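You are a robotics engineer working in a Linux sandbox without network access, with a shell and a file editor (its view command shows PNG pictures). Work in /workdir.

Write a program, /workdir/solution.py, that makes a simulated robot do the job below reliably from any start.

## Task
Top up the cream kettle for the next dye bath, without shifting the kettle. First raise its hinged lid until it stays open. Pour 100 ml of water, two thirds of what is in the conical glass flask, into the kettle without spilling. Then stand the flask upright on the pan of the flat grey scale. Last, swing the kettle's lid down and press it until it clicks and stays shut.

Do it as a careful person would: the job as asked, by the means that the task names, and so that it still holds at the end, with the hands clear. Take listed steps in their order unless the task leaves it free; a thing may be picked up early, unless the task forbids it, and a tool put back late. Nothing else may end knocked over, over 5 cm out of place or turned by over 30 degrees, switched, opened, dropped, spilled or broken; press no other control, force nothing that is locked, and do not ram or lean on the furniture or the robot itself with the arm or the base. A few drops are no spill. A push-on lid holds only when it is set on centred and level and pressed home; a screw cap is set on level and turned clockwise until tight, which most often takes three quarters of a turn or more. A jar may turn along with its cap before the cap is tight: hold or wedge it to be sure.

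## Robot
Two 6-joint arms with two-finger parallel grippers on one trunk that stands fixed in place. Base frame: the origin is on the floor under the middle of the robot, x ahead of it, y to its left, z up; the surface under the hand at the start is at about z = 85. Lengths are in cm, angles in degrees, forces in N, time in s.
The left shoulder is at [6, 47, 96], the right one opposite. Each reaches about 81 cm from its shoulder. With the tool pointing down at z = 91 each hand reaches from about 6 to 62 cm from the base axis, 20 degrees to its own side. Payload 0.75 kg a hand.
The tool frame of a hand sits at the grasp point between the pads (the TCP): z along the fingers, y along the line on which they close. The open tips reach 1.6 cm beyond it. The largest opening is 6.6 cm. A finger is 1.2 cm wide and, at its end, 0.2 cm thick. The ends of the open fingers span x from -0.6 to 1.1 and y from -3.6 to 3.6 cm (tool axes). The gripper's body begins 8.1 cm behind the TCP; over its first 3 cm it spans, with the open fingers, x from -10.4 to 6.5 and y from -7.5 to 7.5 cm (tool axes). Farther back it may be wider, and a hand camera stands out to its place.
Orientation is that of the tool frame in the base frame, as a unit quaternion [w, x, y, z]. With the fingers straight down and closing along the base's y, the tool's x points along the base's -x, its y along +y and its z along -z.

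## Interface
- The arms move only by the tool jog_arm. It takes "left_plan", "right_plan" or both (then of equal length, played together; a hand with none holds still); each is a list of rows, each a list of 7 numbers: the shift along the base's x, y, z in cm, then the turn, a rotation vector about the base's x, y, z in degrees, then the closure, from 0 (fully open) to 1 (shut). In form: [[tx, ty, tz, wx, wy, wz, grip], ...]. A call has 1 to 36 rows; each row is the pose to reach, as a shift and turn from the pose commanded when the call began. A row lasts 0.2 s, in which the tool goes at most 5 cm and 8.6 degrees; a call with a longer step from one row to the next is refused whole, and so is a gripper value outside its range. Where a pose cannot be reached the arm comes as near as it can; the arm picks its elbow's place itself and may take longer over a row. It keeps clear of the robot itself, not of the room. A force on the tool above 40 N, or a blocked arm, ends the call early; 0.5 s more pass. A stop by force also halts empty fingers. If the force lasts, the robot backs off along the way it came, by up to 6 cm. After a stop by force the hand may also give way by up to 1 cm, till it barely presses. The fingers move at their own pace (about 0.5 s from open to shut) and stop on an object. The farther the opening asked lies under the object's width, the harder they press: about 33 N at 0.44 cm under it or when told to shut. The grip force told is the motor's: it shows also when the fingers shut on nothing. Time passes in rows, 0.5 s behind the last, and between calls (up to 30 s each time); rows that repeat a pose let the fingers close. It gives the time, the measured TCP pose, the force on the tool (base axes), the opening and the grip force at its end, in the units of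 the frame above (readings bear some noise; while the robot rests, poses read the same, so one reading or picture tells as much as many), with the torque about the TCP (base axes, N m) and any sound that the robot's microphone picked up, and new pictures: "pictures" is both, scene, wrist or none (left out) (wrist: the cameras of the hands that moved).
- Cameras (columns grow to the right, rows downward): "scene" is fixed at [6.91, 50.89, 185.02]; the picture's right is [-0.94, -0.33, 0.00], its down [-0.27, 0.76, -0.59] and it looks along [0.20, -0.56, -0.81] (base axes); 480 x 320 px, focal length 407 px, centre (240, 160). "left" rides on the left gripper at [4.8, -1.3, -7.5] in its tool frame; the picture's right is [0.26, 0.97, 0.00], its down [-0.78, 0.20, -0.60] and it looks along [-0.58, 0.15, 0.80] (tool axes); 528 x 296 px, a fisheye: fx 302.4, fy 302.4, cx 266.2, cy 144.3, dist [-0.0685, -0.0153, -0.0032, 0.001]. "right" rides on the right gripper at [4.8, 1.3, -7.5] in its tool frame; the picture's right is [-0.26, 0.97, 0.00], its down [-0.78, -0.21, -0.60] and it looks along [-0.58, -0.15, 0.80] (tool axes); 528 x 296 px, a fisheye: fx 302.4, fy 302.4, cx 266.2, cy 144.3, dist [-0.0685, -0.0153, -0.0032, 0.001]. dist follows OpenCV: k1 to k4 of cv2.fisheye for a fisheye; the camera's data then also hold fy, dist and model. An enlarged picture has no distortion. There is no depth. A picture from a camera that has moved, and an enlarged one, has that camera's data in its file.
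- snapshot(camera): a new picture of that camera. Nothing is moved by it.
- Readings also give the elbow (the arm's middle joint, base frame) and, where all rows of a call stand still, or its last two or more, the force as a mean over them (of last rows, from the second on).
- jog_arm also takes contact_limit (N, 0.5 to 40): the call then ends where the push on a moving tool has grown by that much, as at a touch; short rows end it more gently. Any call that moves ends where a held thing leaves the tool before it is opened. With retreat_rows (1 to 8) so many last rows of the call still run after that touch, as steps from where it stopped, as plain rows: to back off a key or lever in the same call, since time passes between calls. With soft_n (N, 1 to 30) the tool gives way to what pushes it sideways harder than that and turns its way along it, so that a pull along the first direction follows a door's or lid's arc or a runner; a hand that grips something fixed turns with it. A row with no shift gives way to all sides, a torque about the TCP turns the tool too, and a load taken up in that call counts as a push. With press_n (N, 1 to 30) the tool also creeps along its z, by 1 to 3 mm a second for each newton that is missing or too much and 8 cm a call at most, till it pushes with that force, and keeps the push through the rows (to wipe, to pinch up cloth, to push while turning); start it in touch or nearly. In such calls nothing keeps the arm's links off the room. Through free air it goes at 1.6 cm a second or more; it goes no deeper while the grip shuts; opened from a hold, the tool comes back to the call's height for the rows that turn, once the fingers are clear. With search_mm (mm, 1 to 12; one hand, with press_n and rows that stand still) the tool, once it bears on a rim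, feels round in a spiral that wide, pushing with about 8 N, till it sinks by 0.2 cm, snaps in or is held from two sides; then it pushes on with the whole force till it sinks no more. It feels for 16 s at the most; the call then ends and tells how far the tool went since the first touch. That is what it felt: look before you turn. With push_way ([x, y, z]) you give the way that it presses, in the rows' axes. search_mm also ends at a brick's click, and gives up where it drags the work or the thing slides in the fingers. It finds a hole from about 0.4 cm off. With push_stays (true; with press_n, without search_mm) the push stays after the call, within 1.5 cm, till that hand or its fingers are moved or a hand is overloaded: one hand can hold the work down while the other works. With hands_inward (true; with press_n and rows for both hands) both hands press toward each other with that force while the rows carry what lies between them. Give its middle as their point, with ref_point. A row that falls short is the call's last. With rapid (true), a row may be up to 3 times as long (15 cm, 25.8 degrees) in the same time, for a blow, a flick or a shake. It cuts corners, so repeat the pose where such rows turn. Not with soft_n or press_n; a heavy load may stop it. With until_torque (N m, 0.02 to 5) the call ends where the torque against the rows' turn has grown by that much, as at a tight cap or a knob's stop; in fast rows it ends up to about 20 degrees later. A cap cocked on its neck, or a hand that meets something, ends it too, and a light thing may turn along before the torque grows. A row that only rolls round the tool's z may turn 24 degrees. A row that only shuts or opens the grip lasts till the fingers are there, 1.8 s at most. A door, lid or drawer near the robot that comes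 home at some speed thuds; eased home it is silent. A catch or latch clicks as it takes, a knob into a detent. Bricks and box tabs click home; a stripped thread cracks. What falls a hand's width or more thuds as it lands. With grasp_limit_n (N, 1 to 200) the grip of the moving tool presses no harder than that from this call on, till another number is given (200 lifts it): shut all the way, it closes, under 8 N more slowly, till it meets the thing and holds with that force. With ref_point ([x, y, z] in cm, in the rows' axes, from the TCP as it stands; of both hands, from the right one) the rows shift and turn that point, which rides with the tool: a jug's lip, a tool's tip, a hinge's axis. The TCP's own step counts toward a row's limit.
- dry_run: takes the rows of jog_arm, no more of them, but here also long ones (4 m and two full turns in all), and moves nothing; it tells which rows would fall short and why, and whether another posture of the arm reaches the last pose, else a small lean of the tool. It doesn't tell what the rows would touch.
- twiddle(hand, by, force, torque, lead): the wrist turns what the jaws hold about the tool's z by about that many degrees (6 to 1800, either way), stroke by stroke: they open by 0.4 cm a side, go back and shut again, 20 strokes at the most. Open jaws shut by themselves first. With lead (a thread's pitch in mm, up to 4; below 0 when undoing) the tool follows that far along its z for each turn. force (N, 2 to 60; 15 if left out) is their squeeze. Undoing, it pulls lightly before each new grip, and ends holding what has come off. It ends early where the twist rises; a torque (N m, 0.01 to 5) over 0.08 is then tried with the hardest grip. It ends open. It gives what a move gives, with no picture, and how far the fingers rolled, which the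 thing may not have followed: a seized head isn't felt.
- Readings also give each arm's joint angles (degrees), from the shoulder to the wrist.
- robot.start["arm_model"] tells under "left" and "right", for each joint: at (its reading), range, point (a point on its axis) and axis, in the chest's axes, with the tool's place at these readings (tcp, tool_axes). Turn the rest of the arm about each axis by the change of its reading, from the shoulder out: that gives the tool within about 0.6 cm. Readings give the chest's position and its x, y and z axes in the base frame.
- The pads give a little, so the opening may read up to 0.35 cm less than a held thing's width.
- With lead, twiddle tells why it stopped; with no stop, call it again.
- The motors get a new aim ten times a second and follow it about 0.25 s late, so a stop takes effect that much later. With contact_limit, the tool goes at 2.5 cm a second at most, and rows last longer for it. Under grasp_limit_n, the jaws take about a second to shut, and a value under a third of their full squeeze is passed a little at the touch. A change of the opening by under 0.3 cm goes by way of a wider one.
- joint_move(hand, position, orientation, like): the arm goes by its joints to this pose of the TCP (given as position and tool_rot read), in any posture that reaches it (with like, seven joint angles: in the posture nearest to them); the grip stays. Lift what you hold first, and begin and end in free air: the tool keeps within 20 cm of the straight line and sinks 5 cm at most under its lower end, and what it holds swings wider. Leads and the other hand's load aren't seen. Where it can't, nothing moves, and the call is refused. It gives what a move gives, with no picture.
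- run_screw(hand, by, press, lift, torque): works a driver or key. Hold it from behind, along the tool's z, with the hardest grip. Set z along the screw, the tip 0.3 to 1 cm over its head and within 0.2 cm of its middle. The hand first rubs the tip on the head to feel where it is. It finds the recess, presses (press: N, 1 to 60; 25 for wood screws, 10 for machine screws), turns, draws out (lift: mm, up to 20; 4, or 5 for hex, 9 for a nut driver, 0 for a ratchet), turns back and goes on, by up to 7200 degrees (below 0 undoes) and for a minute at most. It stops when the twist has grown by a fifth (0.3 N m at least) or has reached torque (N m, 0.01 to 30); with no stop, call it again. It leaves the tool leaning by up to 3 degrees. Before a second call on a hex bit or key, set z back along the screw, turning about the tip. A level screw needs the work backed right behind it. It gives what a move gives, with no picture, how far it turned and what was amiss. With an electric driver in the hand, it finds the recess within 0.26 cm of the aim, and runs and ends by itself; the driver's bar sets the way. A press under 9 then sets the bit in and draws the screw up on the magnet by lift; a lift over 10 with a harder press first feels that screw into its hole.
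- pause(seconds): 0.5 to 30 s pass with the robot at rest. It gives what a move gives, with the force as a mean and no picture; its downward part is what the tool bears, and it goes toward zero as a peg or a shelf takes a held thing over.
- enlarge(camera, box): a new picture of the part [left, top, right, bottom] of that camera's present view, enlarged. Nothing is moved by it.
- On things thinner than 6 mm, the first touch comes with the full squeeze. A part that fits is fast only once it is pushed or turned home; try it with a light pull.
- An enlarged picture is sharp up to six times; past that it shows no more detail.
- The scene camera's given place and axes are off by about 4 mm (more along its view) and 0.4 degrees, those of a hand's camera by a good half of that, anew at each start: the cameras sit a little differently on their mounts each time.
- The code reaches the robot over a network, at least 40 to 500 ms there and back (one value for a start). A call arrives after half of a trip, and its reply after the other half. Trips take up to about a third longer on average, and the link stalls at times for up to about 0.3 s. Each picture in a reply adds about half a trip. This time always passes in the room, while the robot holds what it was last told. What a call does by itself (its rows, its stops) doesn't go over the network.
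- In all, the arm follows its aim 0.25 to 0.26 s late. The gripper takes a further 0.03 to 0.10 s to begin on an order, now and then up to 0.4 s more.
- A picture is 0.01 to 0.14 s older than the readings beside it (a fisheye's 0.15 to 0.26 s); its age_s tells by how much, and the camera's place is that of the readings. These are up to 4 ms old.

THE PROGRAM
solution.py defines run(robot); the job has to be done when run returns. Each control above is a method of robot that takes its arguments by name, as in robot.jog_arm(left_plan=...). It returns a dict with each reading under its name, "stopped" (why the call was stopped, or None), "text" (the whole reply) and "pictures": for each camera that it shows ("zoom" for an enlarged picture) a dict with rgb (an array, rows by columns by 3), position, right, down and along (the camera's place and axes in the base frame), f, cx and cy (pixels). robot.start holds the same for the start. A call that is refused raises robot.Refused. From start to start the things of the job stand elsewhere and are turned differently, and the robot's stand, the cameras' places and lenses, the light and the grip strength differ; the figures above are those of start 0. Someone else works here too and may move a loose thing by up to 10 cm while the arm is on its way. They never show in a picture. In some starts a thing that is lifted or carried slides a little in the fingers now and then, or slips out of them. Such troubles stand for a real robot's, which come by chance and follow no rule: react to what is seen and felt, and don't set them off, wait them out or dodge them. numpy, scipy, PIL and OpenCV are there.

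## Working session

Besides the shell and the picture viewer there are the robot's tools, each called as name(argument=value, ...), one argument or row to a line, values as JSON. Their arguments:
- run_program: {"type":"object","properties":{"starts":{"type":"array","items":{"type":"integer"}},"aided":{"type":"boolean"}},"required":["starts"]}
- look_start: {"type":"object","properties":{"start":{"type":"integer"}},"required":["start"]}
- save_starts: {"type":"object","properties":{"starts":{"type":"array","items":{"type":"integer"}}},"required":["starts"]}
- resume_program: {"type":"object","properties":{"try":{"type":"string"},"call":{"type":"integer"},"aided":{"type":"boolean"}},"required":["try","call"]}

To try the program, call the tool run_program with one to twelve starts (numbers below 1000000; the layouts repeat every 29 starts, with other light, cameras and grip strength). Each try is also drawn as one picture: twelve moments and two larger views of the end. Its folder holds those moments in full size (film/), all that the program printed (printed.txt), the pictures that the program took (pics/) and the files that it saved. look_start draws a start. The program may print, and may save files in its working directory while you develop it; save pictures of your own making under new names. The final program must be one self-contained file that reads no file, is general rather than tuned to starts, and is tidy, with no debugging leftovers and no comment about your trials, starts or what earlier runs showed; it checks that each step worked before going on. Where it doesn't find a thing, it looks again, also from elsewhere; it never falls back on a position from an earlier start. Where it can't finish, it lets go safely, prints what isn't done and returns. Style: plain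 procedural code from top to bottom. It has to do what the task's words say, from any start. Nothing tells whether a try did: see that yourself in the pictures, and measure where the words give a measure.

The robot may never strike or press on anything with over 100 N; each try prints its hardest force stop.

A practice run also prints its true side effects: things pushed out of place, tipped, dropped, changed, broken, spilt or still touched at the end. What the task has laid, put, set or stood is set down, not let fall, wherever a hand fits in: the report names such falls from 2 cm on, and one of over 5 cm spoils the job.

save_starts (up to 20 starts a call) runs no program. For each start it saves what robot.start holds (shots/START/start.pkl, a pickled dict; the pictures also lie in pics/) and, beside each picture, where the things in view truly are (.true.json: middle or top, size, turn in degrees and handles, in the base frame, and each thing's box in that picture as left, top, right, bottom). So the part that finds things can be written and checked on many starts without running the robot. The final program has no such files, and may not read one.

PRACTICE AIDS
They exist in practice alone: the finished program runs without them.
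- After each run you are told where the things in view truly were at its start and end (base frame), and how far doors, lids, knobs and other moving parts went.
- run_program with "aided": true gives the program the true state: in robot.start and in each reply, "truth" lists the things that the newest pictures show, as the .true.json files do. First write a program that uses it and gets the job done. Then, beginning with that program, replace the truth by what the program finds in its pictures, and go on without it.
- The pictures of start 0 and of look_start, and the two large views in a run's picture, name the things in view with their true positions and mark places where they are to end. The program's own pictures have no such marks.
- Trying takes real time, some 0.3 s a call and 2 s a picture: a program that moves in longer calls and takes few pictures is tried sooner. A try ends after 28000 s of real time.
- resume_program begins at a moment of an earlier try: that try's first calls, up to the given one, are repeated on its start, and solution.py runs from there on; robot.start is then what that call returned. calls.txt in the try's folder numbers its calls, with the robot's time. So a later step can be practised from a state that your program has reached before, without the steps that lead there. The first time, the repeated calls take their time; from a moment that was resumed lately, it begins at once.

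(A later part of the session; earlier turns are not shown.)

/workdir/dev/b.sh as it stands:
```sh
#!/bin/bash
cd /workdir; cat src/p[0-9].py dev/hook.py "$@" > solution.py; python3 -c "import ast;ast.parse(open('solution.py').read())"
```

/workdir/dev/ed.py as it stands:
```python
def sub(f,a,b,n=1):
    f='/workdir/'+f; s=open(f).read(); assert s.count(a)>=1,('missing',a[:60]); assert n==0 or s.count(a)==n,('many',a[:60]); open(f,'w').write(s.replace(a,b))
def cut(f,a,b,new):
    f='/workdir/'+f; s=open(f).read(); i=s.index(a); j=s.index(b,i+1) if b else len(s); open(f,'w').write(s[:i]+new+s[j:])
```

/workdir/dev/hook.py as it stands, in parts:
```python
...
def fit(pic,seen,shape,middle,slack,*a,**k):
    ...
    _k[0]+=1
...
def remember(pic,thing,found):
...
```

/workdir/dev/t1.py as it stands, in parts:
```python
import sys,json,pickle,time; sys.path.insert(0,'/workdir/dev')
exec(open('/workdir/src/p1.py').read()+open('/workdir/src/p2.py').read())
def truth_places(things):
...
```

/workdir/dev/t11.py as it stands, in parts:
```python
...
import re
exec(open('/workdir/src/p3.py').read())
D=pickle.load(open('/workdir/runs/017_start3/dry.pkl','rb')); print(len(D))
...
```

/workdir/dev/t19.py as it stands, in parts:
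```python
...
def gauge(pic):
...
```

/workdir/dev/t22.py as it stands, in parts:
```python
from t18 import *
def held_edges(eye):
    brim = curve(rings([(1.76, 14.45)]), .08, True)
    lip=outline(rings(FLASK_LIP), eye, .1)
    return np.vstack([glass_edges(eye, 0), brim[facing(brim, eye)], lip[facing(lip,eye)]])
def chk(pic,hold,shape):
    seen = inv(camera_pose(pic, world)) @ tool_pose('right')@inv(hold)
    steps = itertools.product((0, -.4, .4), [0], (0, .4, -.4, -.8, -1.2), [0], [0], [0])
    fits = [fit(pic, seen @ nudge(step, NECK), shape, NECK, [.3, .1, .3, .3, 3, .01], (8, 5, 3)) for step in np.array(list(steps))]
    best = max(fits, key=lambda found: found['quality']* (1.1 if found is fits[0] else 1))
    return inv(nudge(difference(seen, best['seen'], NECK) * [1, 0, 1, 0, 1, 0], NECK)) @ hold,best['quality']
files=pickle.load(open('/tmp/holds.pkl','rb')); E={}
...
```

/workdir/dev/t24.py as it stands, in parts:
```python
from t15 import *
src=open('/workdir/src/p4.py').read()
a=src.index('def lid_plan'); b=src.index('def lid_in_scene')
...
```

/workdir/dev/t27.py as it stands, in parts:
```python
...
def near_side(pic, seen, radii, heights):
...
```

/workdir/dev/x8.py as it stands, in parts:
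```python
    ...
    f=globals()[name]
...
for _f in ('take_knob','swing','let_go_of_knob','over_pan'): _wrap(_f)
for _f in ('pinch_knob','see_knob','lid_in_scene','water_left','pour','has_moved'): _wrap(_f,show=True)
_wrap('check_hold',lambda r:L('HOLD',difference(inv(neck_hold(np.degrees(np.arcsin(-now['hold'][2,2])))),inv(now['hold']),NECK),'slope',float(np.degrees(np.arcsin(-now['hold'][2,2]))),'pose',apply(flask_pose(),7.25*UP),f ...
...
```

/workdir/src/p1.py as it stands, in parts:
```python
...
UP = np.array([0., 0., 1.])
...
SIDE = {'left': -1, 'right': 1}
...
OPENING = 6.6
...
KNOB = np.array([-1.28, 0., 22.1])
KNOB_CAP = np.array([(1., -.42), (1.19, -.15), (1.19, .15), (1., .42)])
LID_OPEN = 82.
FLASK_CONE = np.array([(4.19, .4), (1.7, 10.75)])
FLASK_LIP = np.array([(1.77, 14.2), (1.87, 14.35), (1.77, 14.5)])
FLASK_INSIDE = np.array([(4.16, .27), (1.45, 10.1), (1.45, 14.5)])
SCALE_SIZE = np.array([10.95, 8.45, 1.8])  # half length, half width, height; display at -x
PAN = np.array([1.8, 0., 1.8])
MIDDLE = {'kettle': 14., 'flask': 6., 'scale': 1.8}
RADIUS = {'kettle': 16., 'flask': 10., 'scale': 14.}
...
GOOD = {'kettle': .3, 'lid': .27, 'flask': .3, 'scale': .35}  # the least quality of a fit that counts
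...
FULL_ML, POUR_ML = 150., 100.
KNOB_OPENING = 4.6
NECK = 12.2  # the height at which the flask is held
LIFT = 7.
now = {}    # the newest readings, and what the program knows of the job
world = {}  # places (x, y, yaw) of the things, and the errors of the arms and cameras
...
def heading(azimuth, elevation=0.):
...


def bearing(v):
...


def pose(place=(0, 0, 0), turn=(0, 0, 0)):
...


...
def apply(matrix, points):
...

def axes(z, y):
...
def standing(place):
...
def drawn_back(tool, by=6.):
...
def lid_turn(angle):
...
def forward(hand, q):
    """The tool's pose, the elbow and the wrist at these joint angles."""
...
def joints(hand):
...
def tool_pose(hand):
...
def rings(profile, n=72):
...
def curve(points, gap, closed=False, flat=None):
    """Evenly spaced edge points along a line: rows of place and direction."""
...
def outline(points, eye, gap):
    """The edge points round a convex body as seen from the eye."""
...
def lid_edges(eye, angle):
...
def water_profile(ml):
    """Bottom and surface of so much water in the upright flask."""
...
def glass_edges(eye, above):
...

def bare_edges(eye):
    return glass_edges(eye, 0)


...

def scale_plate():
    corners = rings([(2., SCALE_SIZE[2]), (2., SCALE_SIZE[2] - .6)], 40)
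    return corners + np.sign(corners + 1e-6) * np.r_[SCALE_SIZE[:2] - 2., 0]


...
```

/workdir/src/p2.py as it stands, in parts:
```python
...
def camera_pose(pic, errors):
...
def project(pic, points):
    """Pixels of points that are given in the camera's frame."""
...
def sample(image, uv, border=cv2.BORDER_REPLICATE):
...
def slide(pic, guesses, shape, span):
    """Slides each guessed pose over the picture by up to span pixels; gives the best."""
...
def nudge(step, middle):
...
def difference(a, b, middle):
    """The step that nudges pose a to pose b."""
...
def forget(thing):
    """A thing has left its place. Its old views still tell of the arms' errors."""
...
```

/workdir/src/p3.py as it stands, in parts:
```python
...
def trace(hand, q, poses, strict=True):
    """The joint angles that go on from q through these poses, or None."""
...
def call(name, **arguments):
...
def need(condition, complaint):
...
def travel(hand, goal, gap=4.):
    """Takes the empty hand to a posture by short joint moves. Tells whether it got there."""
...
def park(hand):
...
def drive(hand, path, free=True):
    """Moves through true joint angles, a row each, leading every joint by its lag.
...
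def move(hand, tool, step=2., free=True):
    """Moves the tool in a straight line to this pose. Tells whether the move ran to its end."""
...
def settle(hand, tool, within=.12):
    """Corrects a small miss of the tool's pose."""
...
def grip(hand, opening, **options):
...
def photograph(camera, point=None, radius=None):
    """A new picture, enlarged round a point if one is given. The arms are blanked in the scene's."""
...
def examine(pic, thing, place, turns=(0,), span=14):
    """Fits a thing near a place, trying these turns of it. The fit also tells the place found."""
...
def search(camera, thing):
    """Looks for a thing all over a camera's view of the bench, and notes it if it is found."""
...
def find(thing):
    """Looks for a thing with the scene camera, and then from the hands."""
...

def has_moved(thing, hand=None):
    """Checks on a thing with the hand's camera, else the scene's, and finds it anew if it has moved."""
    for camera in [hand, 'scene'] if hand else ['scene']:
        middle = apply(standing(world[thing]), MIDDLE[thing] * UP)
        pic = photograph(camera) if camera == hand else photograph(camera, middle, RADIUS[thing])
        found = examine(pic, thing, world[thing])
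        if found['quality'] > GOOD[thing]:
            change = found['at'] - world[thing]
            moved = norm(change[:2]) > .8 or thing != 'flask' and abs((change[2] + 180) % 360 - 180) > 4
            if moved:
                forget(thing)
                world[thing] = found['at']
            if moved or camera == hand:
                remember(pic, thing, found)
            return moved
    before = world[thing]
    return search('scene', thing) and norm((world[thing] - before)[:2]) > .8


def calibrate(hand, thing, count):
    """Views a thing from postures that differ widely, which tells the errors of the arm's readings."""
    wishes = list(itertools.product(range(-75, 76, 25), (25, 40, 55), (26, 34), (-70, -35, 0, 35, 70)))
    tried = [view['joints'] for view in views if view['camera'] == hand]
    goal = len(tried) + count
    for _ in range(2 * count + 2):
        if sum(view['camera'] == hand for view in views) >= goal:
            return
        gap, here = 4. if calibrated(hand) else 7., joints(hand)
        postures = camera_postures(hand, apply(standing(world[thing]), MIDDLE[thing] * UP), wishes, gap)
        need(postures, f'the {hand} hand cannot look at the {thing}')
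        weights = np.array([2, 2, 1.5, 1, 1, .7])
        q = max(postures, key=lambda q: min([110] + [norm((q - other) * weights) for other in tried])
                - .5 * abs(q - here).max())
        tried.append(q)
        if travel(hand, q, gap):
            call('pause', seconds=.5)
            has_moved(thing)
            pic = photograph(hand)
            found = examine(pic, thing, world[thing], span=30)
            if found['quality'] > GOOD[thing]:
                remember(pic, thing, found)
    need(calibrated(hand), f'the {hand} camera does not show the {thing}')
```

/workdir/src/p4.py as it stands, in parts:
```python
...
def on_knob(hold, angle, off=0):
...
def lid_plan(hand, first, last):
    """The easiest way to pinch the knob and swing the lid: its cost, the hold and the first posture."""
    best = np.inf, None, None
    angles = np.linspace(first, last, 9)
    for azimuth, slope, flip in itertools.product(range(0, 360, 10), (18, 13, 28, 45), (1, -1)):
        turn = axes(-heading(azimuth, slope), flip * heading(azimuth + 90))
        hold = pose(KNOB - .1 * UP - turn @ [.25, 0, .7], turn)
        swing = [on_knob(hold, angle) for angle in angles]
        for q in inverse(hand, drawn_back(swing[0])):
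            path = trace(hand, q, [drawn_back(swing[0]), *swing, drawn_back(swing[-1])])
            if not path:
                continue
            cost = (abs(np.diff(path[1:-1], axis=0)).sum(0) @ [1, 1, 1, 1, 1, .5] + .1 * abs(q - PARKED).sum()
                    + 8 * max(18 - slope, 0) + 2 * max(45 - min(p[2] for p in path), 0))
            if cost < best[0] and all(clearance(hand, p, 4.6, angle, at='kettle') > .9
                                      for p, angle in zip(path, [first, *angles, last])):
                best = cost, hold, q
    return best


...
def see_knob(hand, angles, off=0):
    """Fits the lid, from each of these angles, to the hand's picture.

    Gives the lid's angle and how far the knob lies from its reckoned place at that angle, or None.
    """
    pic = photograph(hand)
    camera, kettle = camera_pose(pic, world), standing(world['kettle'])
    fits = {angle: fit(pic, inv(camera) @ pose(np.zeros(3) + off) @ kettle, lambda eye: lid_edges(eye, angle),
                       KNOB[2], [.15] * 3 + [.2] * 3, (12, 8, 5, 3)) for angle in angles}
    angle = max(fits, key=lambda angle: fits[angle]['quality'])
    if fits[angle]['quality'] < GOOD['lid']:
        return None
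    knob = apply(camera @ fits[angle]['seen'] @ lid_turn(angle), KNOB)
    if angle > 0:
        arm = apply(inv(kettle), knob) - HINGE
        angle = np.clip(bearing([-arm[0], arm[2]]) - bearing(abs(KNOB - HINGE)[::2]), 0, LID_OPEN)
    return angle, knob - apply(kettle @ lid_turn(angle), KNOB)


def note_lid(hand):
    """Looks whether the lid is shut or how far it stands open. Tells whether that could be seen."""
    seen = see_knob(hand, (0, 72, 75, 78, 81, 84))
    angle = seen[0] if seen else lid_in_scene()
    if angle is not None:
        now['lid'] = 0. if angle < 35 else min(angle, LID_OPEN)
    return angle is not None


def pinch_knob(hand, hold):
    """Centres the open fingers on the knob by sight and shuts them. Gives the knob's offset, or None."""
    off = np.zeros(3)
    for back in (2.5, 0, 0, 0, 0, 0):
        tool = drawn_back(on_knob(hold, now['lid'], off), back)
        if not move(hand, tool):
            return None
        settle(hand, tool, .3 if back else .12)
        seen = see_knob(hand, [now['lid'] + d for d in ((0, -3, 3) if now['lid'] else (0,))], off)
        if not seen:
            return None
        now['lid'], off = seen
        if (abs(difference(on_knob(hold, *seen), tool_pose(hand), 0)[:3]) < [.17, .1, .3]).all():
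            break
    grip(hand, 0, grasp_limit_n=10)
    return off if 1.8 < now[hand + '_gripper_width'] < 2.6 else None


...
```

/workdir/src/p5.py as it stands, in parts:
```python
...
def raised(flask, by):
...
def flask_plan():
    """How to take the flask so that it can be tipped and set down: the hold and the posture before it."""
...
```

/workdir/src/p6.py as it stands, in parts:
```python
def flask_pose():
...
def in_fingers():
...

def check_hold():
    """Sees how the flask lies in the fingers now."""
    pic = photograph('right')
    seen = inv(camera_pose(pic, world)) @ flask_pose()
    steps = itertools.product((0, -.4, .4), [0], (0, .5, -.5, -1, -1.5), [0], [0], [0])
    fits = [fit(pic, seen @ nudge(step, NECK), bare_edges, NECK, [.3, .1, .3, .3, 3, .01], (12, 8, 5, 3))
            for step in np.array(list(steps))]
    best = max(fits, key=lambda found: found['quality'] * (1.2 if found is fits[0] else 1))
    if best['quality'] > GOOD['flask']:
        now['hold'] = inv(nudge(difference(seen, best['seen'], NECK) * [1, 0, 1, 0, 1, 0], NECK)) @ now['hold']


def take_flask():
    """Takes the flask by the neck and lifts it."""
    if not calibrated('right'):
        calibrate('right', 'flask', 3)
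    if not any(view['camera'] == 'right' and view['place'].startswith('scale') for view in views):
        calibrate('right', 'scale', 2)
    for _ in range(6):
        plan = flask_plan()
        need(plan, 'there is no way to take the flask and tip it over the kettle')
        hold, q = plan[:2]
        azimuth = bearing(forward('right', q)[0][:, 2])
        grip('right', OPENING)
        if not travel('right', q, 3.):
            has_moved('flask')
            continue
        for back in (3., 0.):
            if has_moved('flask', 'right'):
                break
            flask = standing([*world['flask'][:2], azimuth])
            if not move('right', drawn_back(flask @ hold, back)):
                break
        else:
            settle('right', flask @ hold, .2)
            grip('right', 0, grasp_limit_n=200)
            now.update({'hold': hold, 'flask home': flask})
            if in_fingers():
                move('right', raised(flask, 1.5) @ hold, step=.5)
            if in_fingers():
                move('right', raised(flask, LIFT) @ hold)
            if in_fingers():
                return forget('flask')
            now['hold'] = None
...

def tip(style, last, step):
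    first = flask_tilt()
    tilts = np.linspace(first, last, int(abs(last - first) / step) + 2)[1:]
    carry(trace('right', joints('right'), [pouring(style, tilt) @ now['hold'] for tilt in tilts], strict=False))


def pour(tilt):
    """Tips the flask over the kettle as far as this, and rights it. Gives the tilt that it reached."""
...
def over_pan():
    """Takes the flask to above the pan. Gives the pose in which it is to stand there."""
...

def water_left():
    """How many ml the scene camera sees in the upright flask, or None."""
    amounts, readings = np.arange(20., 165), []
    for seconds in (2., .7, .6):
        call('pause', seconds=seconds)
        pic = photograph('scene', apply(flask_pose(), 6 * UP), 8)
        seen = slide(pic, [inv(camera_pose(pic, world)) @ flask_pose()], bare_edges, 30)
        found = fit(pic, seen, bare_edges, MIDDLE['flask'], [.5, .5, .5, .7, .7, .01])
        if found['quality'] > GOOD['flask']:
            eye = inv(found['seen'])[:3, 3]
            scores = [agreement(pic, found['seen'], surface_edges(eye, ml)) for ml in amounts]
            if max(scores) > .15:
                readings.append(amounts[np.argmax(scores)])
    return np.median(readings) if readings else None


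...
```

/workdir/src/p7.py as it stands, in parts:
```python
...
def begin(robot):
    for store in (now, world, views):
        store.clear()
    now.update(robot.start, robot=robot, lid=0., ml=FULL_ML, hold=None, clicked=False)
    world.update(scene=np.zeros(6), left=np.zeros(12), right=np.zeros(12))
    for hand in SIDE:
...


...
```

```bash
cd /workdir/dev && cp -r ../src ../src_bak_025 && cat > e1.py <<'EOF'
from ed import *
# shapes
cut('src/p1.py','def bare_edges','def scale_plate','''def held_edges(eye):
    return np.vstack([glass_edges(eye, 0), outline(rings(FLASK_LIP), eye, .1)])


def level_edges(eye, ml):
    water = water_profile(ml)
    return np.vstack([curve(rings(water[1:]), .15, True), glass_edges(eye, water[1, 1] + .5)])


''')
sub('src/p1.py',"SCALE_SIZE = np.array","FLASK_BRIM = np.array([1.87, 14.42])  # where the lip shows as a dark band\nFLASK_FOOT = .2  # the height at which the bottom shows as a dark line\nSCALE_SIZE = np.array")
sub('src/p1.py',"LID_OPEN = 82.\n","LID_OPEN, LID_STAYS = 82., 78.  # its stop, and the angle from which it springs there\n")
# looking
cut('src/p3.py','def has_moved','def calibrate(','''def has_moved(thing, hand=None, touched=False):
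    """Checks on a thing with the hand's camera, else the scene's, and notes its place anew if it has moved.

    Gives None where it cannot be seen.
    """
    cameras = [hand, 'scene'] if hand else ['scene']
    for camera in cameras:
        middle = apply(standing(world[thing]), MIDDLE[thing] * UP)
        pic = photograph(camera) if camera == hand else photograph(camera, middle, RADIUS[thing])
        found = examine(pic, thing, world[thing])
        if found['quality'] > GOOD[thing]:
            change = found['at'] - world[thing]
            moved = norm(change[:2]) > .8 or thing != 'flask' and abs((change[2] + 180) % 360 - 180) > 4
            if moved or touched:
                forget(thing)
                world[thing] = found['at']
            if moved or touched or camera == hand:
                remember(pic, thing, found)
            return bool(moved)
    before = world[thing]
    if any(search(camera, thing) for camera in cameras[::-1]):
        return bool(norm((world[thing] - before)[:2]) > .8)
    return None


''')
# lid
sub('src/p4.py','''    for azimuth, slope, flip in itertools.product(range(0, 360, 10), (18, 13, 28, 45), (1, -1)):
        turn = axes(-heading(azimuth, slope), flip * heading(azimuth + 90))
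''','''    for azimuth, slope in itertools.product(range(0, 360, 5), (18, 13, 28, 45)):
        turn = axes(-heading(azimuth, slope), heading(azimuth + 90))
''')
cut('src/p4.py','''    fits = {angle: fit(pic''','def note_lid','''    fits = {angle: fit(pic, inv(camera) @ pose(np.zeros(3) + off) @ kettle, lambda eye: lid_edges(eye, angle),
                       KNOB[2], [.2] * 3 + ([1, 3, 1] if angle else [.2] * 3), (12, 8, 5, 3))
            for angle in angles}
    angle = max(fits, key=lambda angle: fits[angle]['quality'])
    if fits[angle]['quality'] < GOOD['lid']:
        return None
    lid = camera @ fits[angle]['seen'] @ lid_turn(angle)
    if angle > 0:
        x, _, z = (inv(kettle) @ lid)[:3, 2]
        angle = min(bearing([z, x]), LID_OPEN)
    return angle, apply(lid, KNOB) - apply(kettle @ lid_turn(angle), KNOB)


''')
sub('src/p4.py',"(0, 72, 75, 78, 81, 84)","(0, 70, 74, 78, 82)")
cut('src/p4.py','def pinch_knob',None,'''def pinched(hand):
    return 1.8 < now[hand + '_gripper_width'] < 2.6


def pinch_knob(hand, hold):
    """Centres the open fingers on the knob by sight and shuts them. Gives the knob's offset, or None."""
    off = np.zeros(3)
    for back in (2.5, 0, 0, 0, 0, 0):
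        tool = drawn_back(on_knob(hold, now['lid'], off), back)
        if not move(hand, tool):
            return None
        settle(hand, tool, .3 if back else .12)
        seen = see_knob(hand, [now['lid'] + d for d in ((0, -3, 3) if now['lid'] else (0,))], off)
        if not seen:
            return None
        now['lid'], off = seen
        if (abs(difference(on_knob(hold, *seen), tool_pose(hand), 0)[:3]) < [.17, .1, .3]).all():
            break
    grip(hand, 0, grasp_limit_n=10)
    return off if pinched(hand) else None


def swing(hand, last, off):
    """Swings the pinched lid to this angle. Gives the tool's pose on the lid."""
    hold = inv(on_knob(np.eye(4), now['lid'], off)) @ tool_pose(hand)
    angles = np.linspace(now['lid'], last, int(abs(last - now['lid']) / 3) + 2)[1:]
    path = trace(hand, joints(hand), [on_knob(hold, angle, off) for angle in angles], strict=False)
    need(path, f'the {hand} arm cannot follow the lid')
    drive(hand, path, free=False)
    now['lid'] = last
    return hold


def let_go_of_knob(hand):
    """Opens the fingers and draws back. Tells whether the lid could be seen from there."""
    grip(hand, KNOB_OPENING)
    move(hand, drawn_back(tool_pose(hand)))
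    call('pause', seconds=1.)
    return note_lid(hand)


def take_knob(last):
    """Pinches the knob for a swing to this angle. Gives the hand and the knob's offset."""
    for _ in range(5):
        first = now['lid']
        hand = min(SIDE, key=lambda hand: lid_plan(hand, first, last)[0] + 60 * (hand == 'right'))
        if hand != now.get('lid hand', hand):
            park(now['lid hand'])
        now['lid hand'] = hand
        if not any(view['camera'] == hand and view['place'].startswith('kettle') for view in views):
            calibrate(hand, 'kettle', 4)
        _, hold, q = lid_plan(hand, first, last)
        need(hold is not None, 'neither hand can reach the knob of the lid')
        grip(hand, KNOB_OPENING)
        if travel(hand, q, 3.):
            call('pause', seconds=.5)
            note_lid(hand)
            if not has_moved('kettle', hand) and abs(now['lid'] - first) < 12:
                off = pinch_knob(hand, hold)
                if off is not None:
                    return hand, off
                let_go_of_knob(hand)
                park(hand)
        has_moved('kettle', touched=True)
    need(False, 'the knob of the lid could not be pinched')


def open_lid():
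    """Swings the lid up to just short of its stop, where pulling on would drag the kettle."""
    for _ in range(3):
        hand, off = take_knob(LID_OPEN)
        swing(hand, max(now['lid'], 76), off)
        for _ in range(3):
            call('pause', seconds=.5)
            now['lid'], off = see_knob(hand, (70, 74, 78, 82), off) or (now['lid'], off)
            if now['lid'] > LID_STAYS + .5 or not pinched(hand):
                break
            swing(hand, LID_OPEN - 1, off)
        seen = let_go_of_knob(hand)
        park(hand)
        has_moved('kettle', touched=True)
        if seen and now['lid'] > LID_STAYS:
            now['clicked'] = False
            return
    need(False, 'the lid does not stay open')


def shut_lid():
    """Swings the lid down and presses on, a little at a time, till its catch clicks."""
    for _ in range(3):
        hand, off = take_knob(0)
        hold = swing(hand, min(now['lid'], 5), off)
        for depth in np.arange(0, 2.1, .4):
            move(hand, pose(-depth * UP) @ on_knob(hold, 0, off), step=.25, free=False)
            if now['clicked']:
                break
        now['lid'] = 0.
        seen = let_go_of_knob(hand)
        park(hand)
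        if seen and now['lid'] == 0 and now['clicked']:
            return
        has_moved('kettle', touched=True)
    need(False, 'the lid did not click shut')


''')
# flask
cut('src/p6.py','def check_hold','def take_flask','''def near_side(pic, seen, profile):
    """The brightness along a profile of the flask, on the side that faces the camera."""
    near = np.array([heading(bearing(inv(seen)[:3, 3]) + a) for a in range(-35, 36)])
    wall = near * profile[:, :1, None] + profile[:, 1:, None] * UP
    return np.median(sample(pic['layers'][..., 0], project(pic, apply(seen, wall))), axis=1)


def darkness(shade, width):
    """How much darker each place of a brightness profile is than both its sides."""
    padded = np.pad(shade, width, 'edge')
    return np.minimum(padded[:-2 * width], padded[2 * width:]) - shade


def check_hold():
    """Sees how far the flask has slid in the fingers, going by the dark band of its lip."""
    pic = photograph('right')
    seen, slides, fits = inv(camera_pose(pic, world)) @ flask_pose(), np.arange(-2.7, 1.7, .05), []
    for x, y in itertools.product((0, -.35, .35, -.7, .7), (0, -.2, .2)):
        shade = near_side(pic, seen @ pose([x, y, 0]), FLASK_BRIM + slides[:, None] * [0, 1])
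        guess = seen @ pose([x, y, slides[darkness(shade, 5).argmax()]])
        found = fit(pic, guess, held_edges, NECK, [.2, .2, .2, 1, 1, .01], (5, 3, 2.5))
        fits.append((found['quality'], difference(seen, found['seen'], NECK) * [1, 0, 1, 0, 1, 0]))
    # The lip's inner edges also fit a flask that is farther off, so such a fit has to be clearly better.
    quality, step = max(fits, key=lambda f: f[0] * (1 - .2 * max(f[1][0], 0) - .05 * abs(f[1][0])))
    if quality > GOOD['flask']:
        now['hold'] = inv(nudge(step, NECK)) @ now['hold']


''')
cut('src/p6.py','''    for _ in range(6):
        plan = flask_plan()''','def tip(','''    for _ in range(6):
        plan = flask_plan()
        need(plan, 'there is no way to take the flask and tip it over the kettle')
        hold, q = plan[:2]
        grip('right', OPENING)
        if travel('right', q, 3.):
            if grasp_neck(hold):
                return forget('flask')
            now['hold'] = None
            grip('right', OPENING)
            move('right', forward('right', q)[0])
        if has_moved('flask', 'right') is None:
            park('right')
            find('flask')
    need(False, 'the flask could not be taken')


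''')
sub('src/p6.py','def take_flask','''def grasp_neck(hold):
    """Goes in to the flask's neck by sight, grasps it and lifts. Tells whether the flask came along."""
    azimuth = bearing(tool_pose('right')[:, 2])
    for back in (3., 0.):
        if has_moved('flask', 'right') is not False:
            return False
        flask = standing([*world['flask'][:2], azimuth])
        if not move('right', drawn_back(flask @ hold, back)):
            return False
    settle('right', flask @ hold, .2)
    grip('right', 0, grasp_limit_n=200)
    now.update({'hold': hold, 'flask home': flask})
    for height, step in ((1.5, .5), (LIFT, 2.)):
        if in_fingers():
            move('right', raised(flask, height) @ hold, step)
    return in_fingers()


def take_flask''')
sub('src/p6.py','''    check_hold()
    tip(style, 72, 2)
''','''    need(not now['clicked'], 'the lid has fallen shut')
    check_hold()
    tip(style, 72, 2)
''')
cut('src/p6.py','def water_left',None,'''def gauge(pic, flask):
    """The ml of water in a flask at about this pose, by the band between its surface and its foot, or None."""
    camera, amounts = camera_pose(pic, world), np.arange(10, 200.)
    levels = [water_profile(ml)[1, 1] for ml in amounts]

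    def fitted(ml):
        def shape(eye):
            return level_edges(eye, ml)

        seen = slide(pic, [inv(camera) @ flask], shape, 30)
        return fit(pic, seen, shape, MIDDLE['flask'], [.5, .5, .5, 1.5, 1.5, .01])

    ml = max((50, 75, 110, 150), key=lambda ml: fitted(ml)['quality'])
    for _ in range(3):
        found, (radius, level) = fitted(ml), water_profile(ml)[1]
        depths = np.arange(-.8, level + 1.2, .02)
        shade = near_side(pic, found['seen'], np.c_[radius + .275 * depths, level - depths])
        top = depths[((np.roll(shade, -5) - np.roll(shade, 5)) * (abs(depths) < .3)).argmax()]
        foot = depths[(darkness(shade, 9) * (depths > top + .4) * (depths < level + 1)).argmax()]
        lean = radius * (camera @ found['seen'])[2, :3] @ heading(bearing(inv(found['seen'])[:3, 3]))
        ml = np.interp(foot - top + lean + FLASK_FOOT, levels, amounts)
    return ml if found['quality'] > GOOD['flask'] else None


def water_left(flask):
    """How many ml the scene camera sees in a flask at this pose, or None."""
    readings = []
    for seconds in (2., .7, .6):
        call('pause', seconds=seconds)
        readings.append(gauge(photograph('scene', apply(flask, MIDDLE['flask'] * UP), 8), flask))
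    return np.median(list(filter(None, readings))) if any(readings) else None


def stand_flask(goal):
    """Lowers the flask till it bears on what is under this pose, lets go and draws back."""
    check_hold()
    move('right', raised(goal, 1.2) @ now['hold'])
    settle('right', raised(goal, 1.2) @ now['hold'], .2)
    for depth in (.5, .9, 1.3, 1.7):
        move('right', raised(goal, -depth) @ now['hold'], step=.3, free=False)
        if flask_pose()[2, 3] > goal[2, 3] - depth + .25:
            break
    grip('right', OPENING)
    now['hold'] = None
    move('right', drawn_back(tool_pose('right')))
    world['flask'] = np.r_[goal[:2, 3], 0]


def pour_and_measure():
    """Tips the flask a little short, sees how much is left, and tips farther for the rest."""
    wanted = FULL_ML - POUR_ML
    for _ in range(4):
        reached = pour(now['tilt'])
        now['ml'] = min(now['ml'], wanted + 5)
        goal = over_pan()
        for height in (4, 8):
            settle('right', raised(goal, height) @ now['hold'], .2)
            if left := water_left(flask_pose()):
                break
        else:
            return print('The water in the flask cannot be seen: it was poured by the tilt alone.')
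        now.update(ml=left, tilt=reached + (left - wanted - 1) / ML_PER_DEGREE)
        if left < wanted + 5:
            return
    need(left < wanted + 10, f'only {FULL_ML - left:.0f} ml have run out')


def with_flask(step):
    """Does a step with the flask in the hand. A flask that slips out is looked for and taken anew."""
    for _ in range(3):
        if now['hold'] is None:
            take_flask()
        try:
            return step()
        except RuntimeError:
            if now['hold'] is None or in_fingers():
                raise
        now['hold'] = None
        grip('right', OPENING)
        park('right')
        find('flask')
    need(False, 'the flask keeps slipping out')


def top_up():
    with_flask(pour_and_measure)


def weigh():
    goal = with_flask(over_pan)
    stand_flask(goal)
    park('right')
    if water_left(goal) is None and has_moved('flask') is None:
        print('The flask cannot be seen standing on the scale.')


''')
sub('src/p1.py',"KNOB_OPENING = 4.6","FIRST_TILT, ML_PER_DEGREE = 92., 7.5  # this tilt leaves a little over a third; what each degree more pours\nKNOB_OPENING = 4.6")
sub('src/p7.py',"ml=FULL_ML, hold=None","ml=FULL_ML, tilt=FIRST_TILT, hold=None")
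EOF
python3 e1.py && tail -5 ../src/p4.py | cat -A | tail -4; head -3 ../src/p5.py
```

```text
        has_moved('kettle', touched=True)$
    need(False, 'the lid did not click shut')$
$
$
# --------------------------------------------------------------------------------- the flask

def neck_hold(slope):
```

```bash
cd /workdir/dev && cat > e2.py <<'EOF'
from ed import *
sub('src/p6.py','for height in (4, 8):','for height in (5, 2.5):')
sub('src/p6.py','''            return print('The water in the flask cannot be seen: it was poured by the tilt alone.')
''','''            print('The water in the flask cannot be seen: it was poured by the tilt alone.')
            return
''')
sub('src/p6.py','''                return forget('flask')
''','''                forget('flask')
                return
''')
sub('src/p6.py','''    if water_left(goal) is None and has_moved('flask') is None:
        print('The flask cannot be seen standing on the scale.')
''','''    if water_left(goal) is None:
        find('flask')
        need(norm(world['flask'][:2] - goal[:2, 3]) < 4, 'the flask does not stand on the pan')
''')
sub('src/p4.py','''        hand, off = take_knob(0)
''','''        hand, off = take_knob(0)
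        if now['lid'] > 0:
            now['clicked'] = False
''')
sub('dev/x8.py',"('pinch_knob','see_knob','lid_in_scene','water_left','pour','has_moved')","('pinch_knob','see_knob','lid_in_scene','water_left','gauge','pour','has_moved','grasp_neck')")
EOF
python3 e2.py && cd .. && dev/b.sh dev/x8.py && python3 -m pyflakes solution.py 2>/dev/null | head
```

```text
(no output)
```

run_program(
  starts=[7,12,8,9,10,11],
  aided=true,
)

```text
start 7: the program ran to its end; ended at 247 s after 199 calls; force stops 0; side effects: none; picture: runs/026_start7/film.png
truly, at the start (base frame, cm): kettle lid middle [39.4, 10.2, 104.9], turned to -0.0 degrees (shut 0.0, open 82.0); conical flask middle [37.9, -32.5, 92.2], turned 75.0 degrees; kettle middle [40.3, 12.9, 94.8], turned 72.0 degrees; yarn scale pan top [45.8, -10.0, 86.8], turned -90.0 degrees; wad of wool waste middle [29.5, -45.5, 85.7], turned 10.0 degrees; wad of wool waste middle [35.0, -48.5, 85.7], turned -40.0 degrees; wad of wool waste middle [41.0, -46.5, 85.7], turned -90.0 degrees; empty paper tube middle [50.0, -59.0, 86.4], turned 90.0 degrees; lint roller middle [60.2, -29.9, 87.6], turned 0.0 degrees; threaded madder yarn cop middle [70.0, -54.0, 101.8], turned -90.0 degrees; yarn scale tare button middle [35.4, -15.5, 86.9], slid to -0.0 (shut 0.0, open 0.2)
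truly, at the end (base frame, cm): kettle lid middle [39.5, 10.5, 104.9], turned to -0.0 degrees (shut 0.0, open 82.0); conical flask middle [46.0, -10.0, 94.0], turned 108.0 degrees; kettle middle [40.4, 13.2, 94.8], turned 72.0 degrees; yarn scale pan top [45.8, -10.0, 86.8], turned -90.0 degrees; wad of wool waste middle [35.0, -48.5, 85.7], turned -40.0 degrees; wad of wool waste middle [41.0, -46.5, 85.7], turned -90.0 degrees; wad of wool waste middle [29.5, -45.5, 85.7], turned 10.0 degrees; threaded madder yarn cop middle [70.0, -54.0, 101.8], turned -90.0 degrees; empty paper tube middle [50.0, -59.0, 86.4], turned 90.0 degrees; lint roller middle [60.2, -29.9, 87.6], turned 0.0 degrees
truly, parts that move: kettle lid turns from 0 (shut) to 82 (open) degrees: -0 at the start, -0 to 82 on the way, -0 at the end; yarn scale tare button slides from 0 (shut) to 2 (open) mm: -0 at the start, -0 to -0 on the way, -0 at the end; kettle switch turns from 0 (shut) to 14 (open) degrees: -0 at the start, -0 to -0 on the way, 0 at the end; lint roller drum turns from 0 (shut) to 360 (open) degrees: -0 at the start, -0 to -0 on the way, -0 at the end; left bench drawer slides from 0 (shut) to 330 (open) mm: 0 at the start, 0 to 0 on the way, 0 at the end; stapler arm turns from 0 (shut) to 9 (open) degrees: -0 at the start, -0 to -0 on the way, -0 at the end
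Done: about 100 ml poured, the flask on the scale, the lid shut.

start 12: the program ran to its end; ended at 315 s after 218 calls; force stops 0; side effects: none; picture: runs/026_start12/film.png
truly, at the start (base frame, cm): kettle lid middle [31.9, 16.5, 104.9], turned to -0.0 degrees (shut 0.0, open 82.0); conical flask middle [34.0, -38.5, 92.2], turned 151.0 degrees; kettle middle [32.7, 13.8, 94.8], turned -74.0 degrees; yarn scale pan top [45.8, -15.0, 86.8], turned -90.0 degrees; wad of wool waste middle [29.5, -50.5, 85.7], turned 10.0 degrees; wad of wool waste middle [35.0, -53.5, 85.7], turned -40.0 degrees; wad of wool waste middle [41.0, -51.5, 85.7], turned -90.0 degrees; empty paper tube middle [50.0, -64.0, 86.4], turned 90.0 degrees; yarn scale tare button middle [35.4, -20.5, 86.9], slid to -0.0 (shut 0.0, open 0.2); lint roller middle [60.2, -34.9, 87.6], turned 0.0 degrees; threaded madder yarn cop middle [70.0, -59.0, 101.8], turned -90.0 degrees; rust yarn cop middle [53.5, 72.5, 87.6], turned 83.0 degrees
truly, at the end (base frame, cm): kettle lid middle [31.9, 16.5, 104.9], turned to -0.0 degrees (shut 0.0, open 82.0); conical flask middle [45.9, -15.0, 94.0], turned -156.0 degrees; kettle middle [32.6, 13.8, 94.8], turned -74.0 degrees; yarn scale pan top [45.8, -15.0, 86.8], turned -90.0 degrees; wad of wool waste middle [35.0, -53.5, 85.7], turned -40.0 degrees; wad of wool waste middle [41.0, -51.5, 85.7], turned -90.0 degrees; wad of wool waste middle [29.5, -50.5, 85.7], turned 10.0 degrees; threaded madder yarn cop middle [70.0, -59.0, 101.8], turned -90.0 degrees; lint roller middle [60.2, -34.9, 87.6], turned 0.0 degrees; empty paper tube middle [50.0, -64.0, 86.4], turned 90.0 degrees
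truly, parts that move: kettle lid turns from 0 (shut) to 82 (open) degrees: -0 at the start, -0 to 82 on the way, -0 at the end; yarn scale tare button slides from 0 (shut) to 2 (open) mm: -0 at the start, -0 to -0 on the way, -0 at the end; kettle switch turns from 0 (shut) to 14 (open) degrees: -0 at the start, -0 to -0 on the way, 0 at the end; lint roller drum turns from 0 (shut) to 360 (open) degrees: -0 at the start, -0 to -0 on the way, -0 at the end; stapler arm turns from 0 (shut) to 9 (open) degrees: -0 at the start, -0 to -0 on the way, -0 at the end
Done: about 102 ml poured, the flask on the scale, the lid shut.

start 8: the program ran to its end; ended at 259 s after 196 calls; force stops 0; side effects: none; picture: runs/026_start8/film.png
truly, at the start (base frame, cm): kettle lid middle [38.3, 10.5, 104.9], turned to -0.0 degrees (shut 0.0, open 82.0); conical flask middle [34.6, -46.5, 92.2], turned 52.0 degrees; kettle middle [40.9, 9.3, 94.8], turned -24.0 degrees; yarn scale pan top [45.8, -20.0, 86.8], turned -90.0 degrees; wad of wool waste middle [29.5, -55.5, 85.7], turned 10.0 degrees; wad of wool waste middle [35.0, -58.5, 85.7], turned -40.0 degrees; wad of wool waste middle [41.0, -56.5, 85.7], turned -90.0 degrees; yarn scale tare button middle [35.4, -25.5, 86.9], slid to -0.0 (shut 0.0, open 0.2); lint roller middle [60.2, -39.9, 87.6], turned 0.0 degrees; empty paper tube middle [50.0, -69.0, 86.4], turned 90.0 degrees; rust yarn cop middle [53.5, 67.5, 87.6], turned 83.0 degrees; yarn scale middle [44.0, -20.0, 85.9], turned -90.0 degrees
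truly, at the end (base frame, cm): kettle lid middle [38.4, 10.5, 104.9], turned to -0.0 degrees (shut 0.0, open 82.0); conical flask middle [46.2, -20.0, 94.0], turned 62.0 degrees; kettle middle [40.9, 9.3, 94.8], turned -24.0 degrees; yarn scale pan top [45.8, -20.0, 86.8], turned -90.0 degrees; wad of wool waste middle [29.5, -55.5, 85.7], turned 10.0 degrees; wad of wool waste middle [41.0, -56.5, 85.7], turned -90.0 degrees; wad of wool waste middle [35.0, -58.5, 85.7], turned -40.0 degrees; rust yarn cop middle [53.5, 67.5, 87.6], turned 83.0 degrees; lint roller middle [60.2, -39.9, 87.6], turned 0.0 degrees; yarn scale tare button middle [35.4, -25.5, 86.9], slid to -0.0 (shut 0.0, open 0.2)
truly, parts that move: kettle lid turns from 0 (shut) to 82 (open) degrees: -0 at the start, -0 to 82 on the way, -0 at the end; yarn scale tare button slides from 0 (shut) to 2 (open) mm: -0 at the start, -0 to -0 on the way, -0 at the end; kettle switch turns from 0 (shut) to 14 (open) degrees: -0 at the start, -0 to -0 on the way, 0 at the end; lint roller drum turns from 0 (shut) to 360 (open) degrees: -0 at the start, -0 to -0 on the way, -0 at the end; stapler arm turns from 0 (shut) to 9 (open) degrees: -0 at the start, -0 to -0 on the way, -0 at the end
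Done: about 97 ml poured, the flask on the scale, the lid shut.

start 9: the program ran to its end; ended at 222 s after 170 calls; force stops 0; side effects: none; picture: runs/026_start9/film.png
truly, at the start (base frame, cm): kettle lid middle [44.6, 10.2, 104.9], turned to -0.0 degrees (shut 0.0, open 82.0); conical flask middle [35.7, -34.7, 92.2], turned 112.0 degrees; kettle middle [47.4, 10.4, 94.8], turned 6.0 degrees; yarn scale pan top [50.8, -15.0, 86.8], turned -90.0 degrees; wad of wool waste middle [34.5, -50.5, 85.7], turned 10.0 degrees; wad of wool waste middle [40.0, -53.5, 85.7], turned -40.0 degrees; wad of wool waste middle [46.0, -51.5, 85.7], turned -90.0 degrees; yarn scale tare button middle [40.4, -20.5, 86.9], slid to -0.0 (shut 0.0, open 0.2); empty paper tube middle [55.0, -64.0, 86.4], turned 90.0 degrees; lint roller middle [65.2, -34.9, 87.6], turned 0.0 degrees
truly, at the end (base frame, cm): kettle lid middle [44.7, 10.2, 104.9], turned to -0.0 degrees (shut 0.0, open 82.0); conical flask middle [51.1, -14.4, 94.0], turned 113.0 degrees; kettle middle [47.5, 10.4, 94.8], turned 6.0 degrees; yarn scale pan top [50.8, -15.0, 86.8], turned -90.0 degrees; wad of wool waste middle [34.5, -50.5, 85.7], turned 10.0 degrees; wad of wool waste middle [40.0, -53.5, 85.7], turned -40.0 degrees; wad of wool waste middle [46.0, -51.5, 85.7], turned -90.0 degrees
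truly, parts that move: kettle lid turns from 0 (shut) to 82 (open) degrees: -0 at the start, -0 to 81.9 on the way, -0 at the end; yarn scale tare button slides from 0 (shut) to 2 (open) mm: -0 at the start, -0 to -0 on the way, -0 at the end; kettle switch turns from 0 (shut) to 14 (open) degrees: -0 at the start, -0 to -0 on the way, 0 at the end; lint roller drum turns from 0 (shut) to 360 (open) degrees: -0 at the start, -0 to -0 on the way, -0 at the end; stapler arm turns from 0 (shut) to 9 (open) degrees: -0 at the start, -0 to -0 on the way, -0 at the end
Done: about 105 ml poured, the flask on the scale, the lid shut.

start 10: the program ran to its end; ended at 218 s after 165 calls; force stops 0; side effects: none; picture: runs/026_start10/film.png
truly, at the start (base frame, cm): kettle lid middle [32.3, 17.1, 104.9], turned to -0.0 degrees (shut 0.0, open 82.0); conical flask middle [38.8, -24.6, 92.2], turned -95.0 degrees; kettle middle [34.6, 18.6, 94.8], turned 33.0 degrees; yarn scale pan top [45.8, -10.0, 86.8], turned -90.0 degrees; wad of wool waste middle [29.5, -45.5, 85.7], turned 10.0 degrees; wad of wool waste middle [35.0, -48.5, 85.7], turned -40.0 degrees; wad of wool waste middle [41.0, -46.5, 85.7], turned -90.0 degrees; empty paper tube middle [50.0, -59.0, 86.4], turned 90.0 degrees; lint roller middle [60.2, -29.9, 87.6], turned 0.0 degrees; threaded madder yarn cop middle [70.0, -54.0, 101.8], turned -90.0 degrees; yarn scale tare button middle [35.4, -15.5, 86.9], slid to -0.0 (shut 0.0, open 0.2)
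truly, at the end (base frame, cm): kettle lid middle [32.3, 17.2, 104.9], turned to -0.0 degrees (shut 0.0, open 82.0); conical flask middle [45.9, -9.9, 94.0], turned -61.0 degrees; kettle middle [34.7, 18.7, 94.8], turned 33.0 degrees; yarn scale pan top [45.8, -10.0, 86.8], turned -90.0 degrees; wad of wool waste middle [35.0, -48.5, 85.7], turned -40.0 degrees; wad of wool waste middle [41.0, -46.5, 85.7], turned -90.0 degrees; wad of wool waste middle [29.5, -45.5, 85.7], turned 10.0 degrees; threaded madder yarn cop middle [70.0, -54.0, 101.8], turned -90.0 degrees; empty paper tube middle [50.0, -59.0, 86.4], turned 90.0 degrees
truly, parts that move: kettle lid turns from 0 (shut) to 82 (open) degrees: -0 at the start, -0 to 81.9 on the way, -0 at the end; yarn scale tare button slides from 0 (shut) to 2 (open) mm: -0 at the start, -0 to -0 on the way, -0 at the end; kettle switch turns from 0 (shut) to 14 (open) degrees: -0 at the start, -0 to -0 on the way, 0 at the end; lint roller drum turns from 0 (shut) to 360 (open) degrees: -0 at the start, -0 to -0 on the way, -0 at the end; stapler arm turns from 0 (shut) to 9 (open) degrees: -0 at the start, -0 to -0 on the way, -0 at the end
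Done: about 95 ml poured, the flask on the scale, the lid shut.

start 11: the program ran to its end; ended at 255 s after 199 calls; force stops 0; side effects: none; picture: runs/026_start11/film.png
truly, at the start (base frame, cm): kettle lid middle [28.8, 4.8, 104.9], turned to -0.0 degrees (shut 0.0, open 82.0); conical flask middle [26.5, -41.4, 92.2], turned 59.0 degrees; kettle middle [31.6, 5.1, 94.8], turned 7.0 degrees; yarn scale pan top [45.8, -15.0, 86.8], turned -90.0 degrees; wad of wool waste middle [29.5, -50.5, 85.7], turned 10.0 degrees; wad of wool waste middle [35.0, -53.5, 85.7], turned -40.0 degrees; wad of wool waste middle [41.0, -51.5, 85.7], turned -90.0 degrees; empty paper tube middle [50.0, -64.0, 86.4], turned 90.0 degrees; yarn scale tare button middle [35.4, -20.5, 86.9], slid to -0.0 (shut 0.0, open 0.2); lint roller middle [60.2, -34.9, 87.6], turned 0.0 degrees; threaded madder yarn cop middle [70.0, -59.0, 101.8], turned -90.0 degrees; rust yarn cop middle [53.5, 72.5, 87.6], turned 83.0 degrees
truly, at the end (base frame, cm): kettle lid middle [28.8, 4.8, 104.9], turned to -0.0 degrees (shut 0.0, open 82.0); conical flask middle [45.9, -15.0, 94.0], turned 40.0 degrees; kettle middle [31.6, 5.1, 94.8], turned 7.0 degrees; yarn scale pan top [45.8, -15.0, 86.8], turned -90.0 degrees; wad of wool waste middle [29.5, -50.5, 85.7], turned 10.0 degrees; wad of wool waste middle [35.0, -53.5, 85.7], turned -40.0 degrees; wad of wool waste middle [41.0, -51.5, 85.7], turned -90.0 degrees; threaded madder yarn cop middle [70.0, -59.0, 101.8], turned -90.0 degrees; lint roller middle [60.2, -34.9, 87.6], turned 0.0 degrees; empty paper tube middle [50.0, -64.0, 86.4], turned 90.0 degrees
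truly, parts that move: kettle lid turns from 0 (shut) to 82 (open) degrees: -0 at the start, -0 to 81.9 on the way, -0 at the end; yarn scale tare button slides from 0 (shut) to 2 (open) mm: -0 at the start, -0 to -0 on the way, -0 at the end; kettle switch turns from 0 (shut) to 14 (open) degrees: -0 at the start, -0 to -0 on the way, 0 at the end; lint roller drum turns from 0 (shut) to 360 (open) degrees: -0 at the start, -0 to -0 on the way, -0 at the end; left bench drawer slides from 0 (shut) to 330 (open) mm: 0 at the start, 0 to 0 on the way, 0 at the end; stapler arm turns from 0 (shut) to 9 (open) degrees: -0 at the start, -0 to -0 on the way, -0 at the end
Done: about 100 ml poured, the flask on the scale, the lid shut.
```

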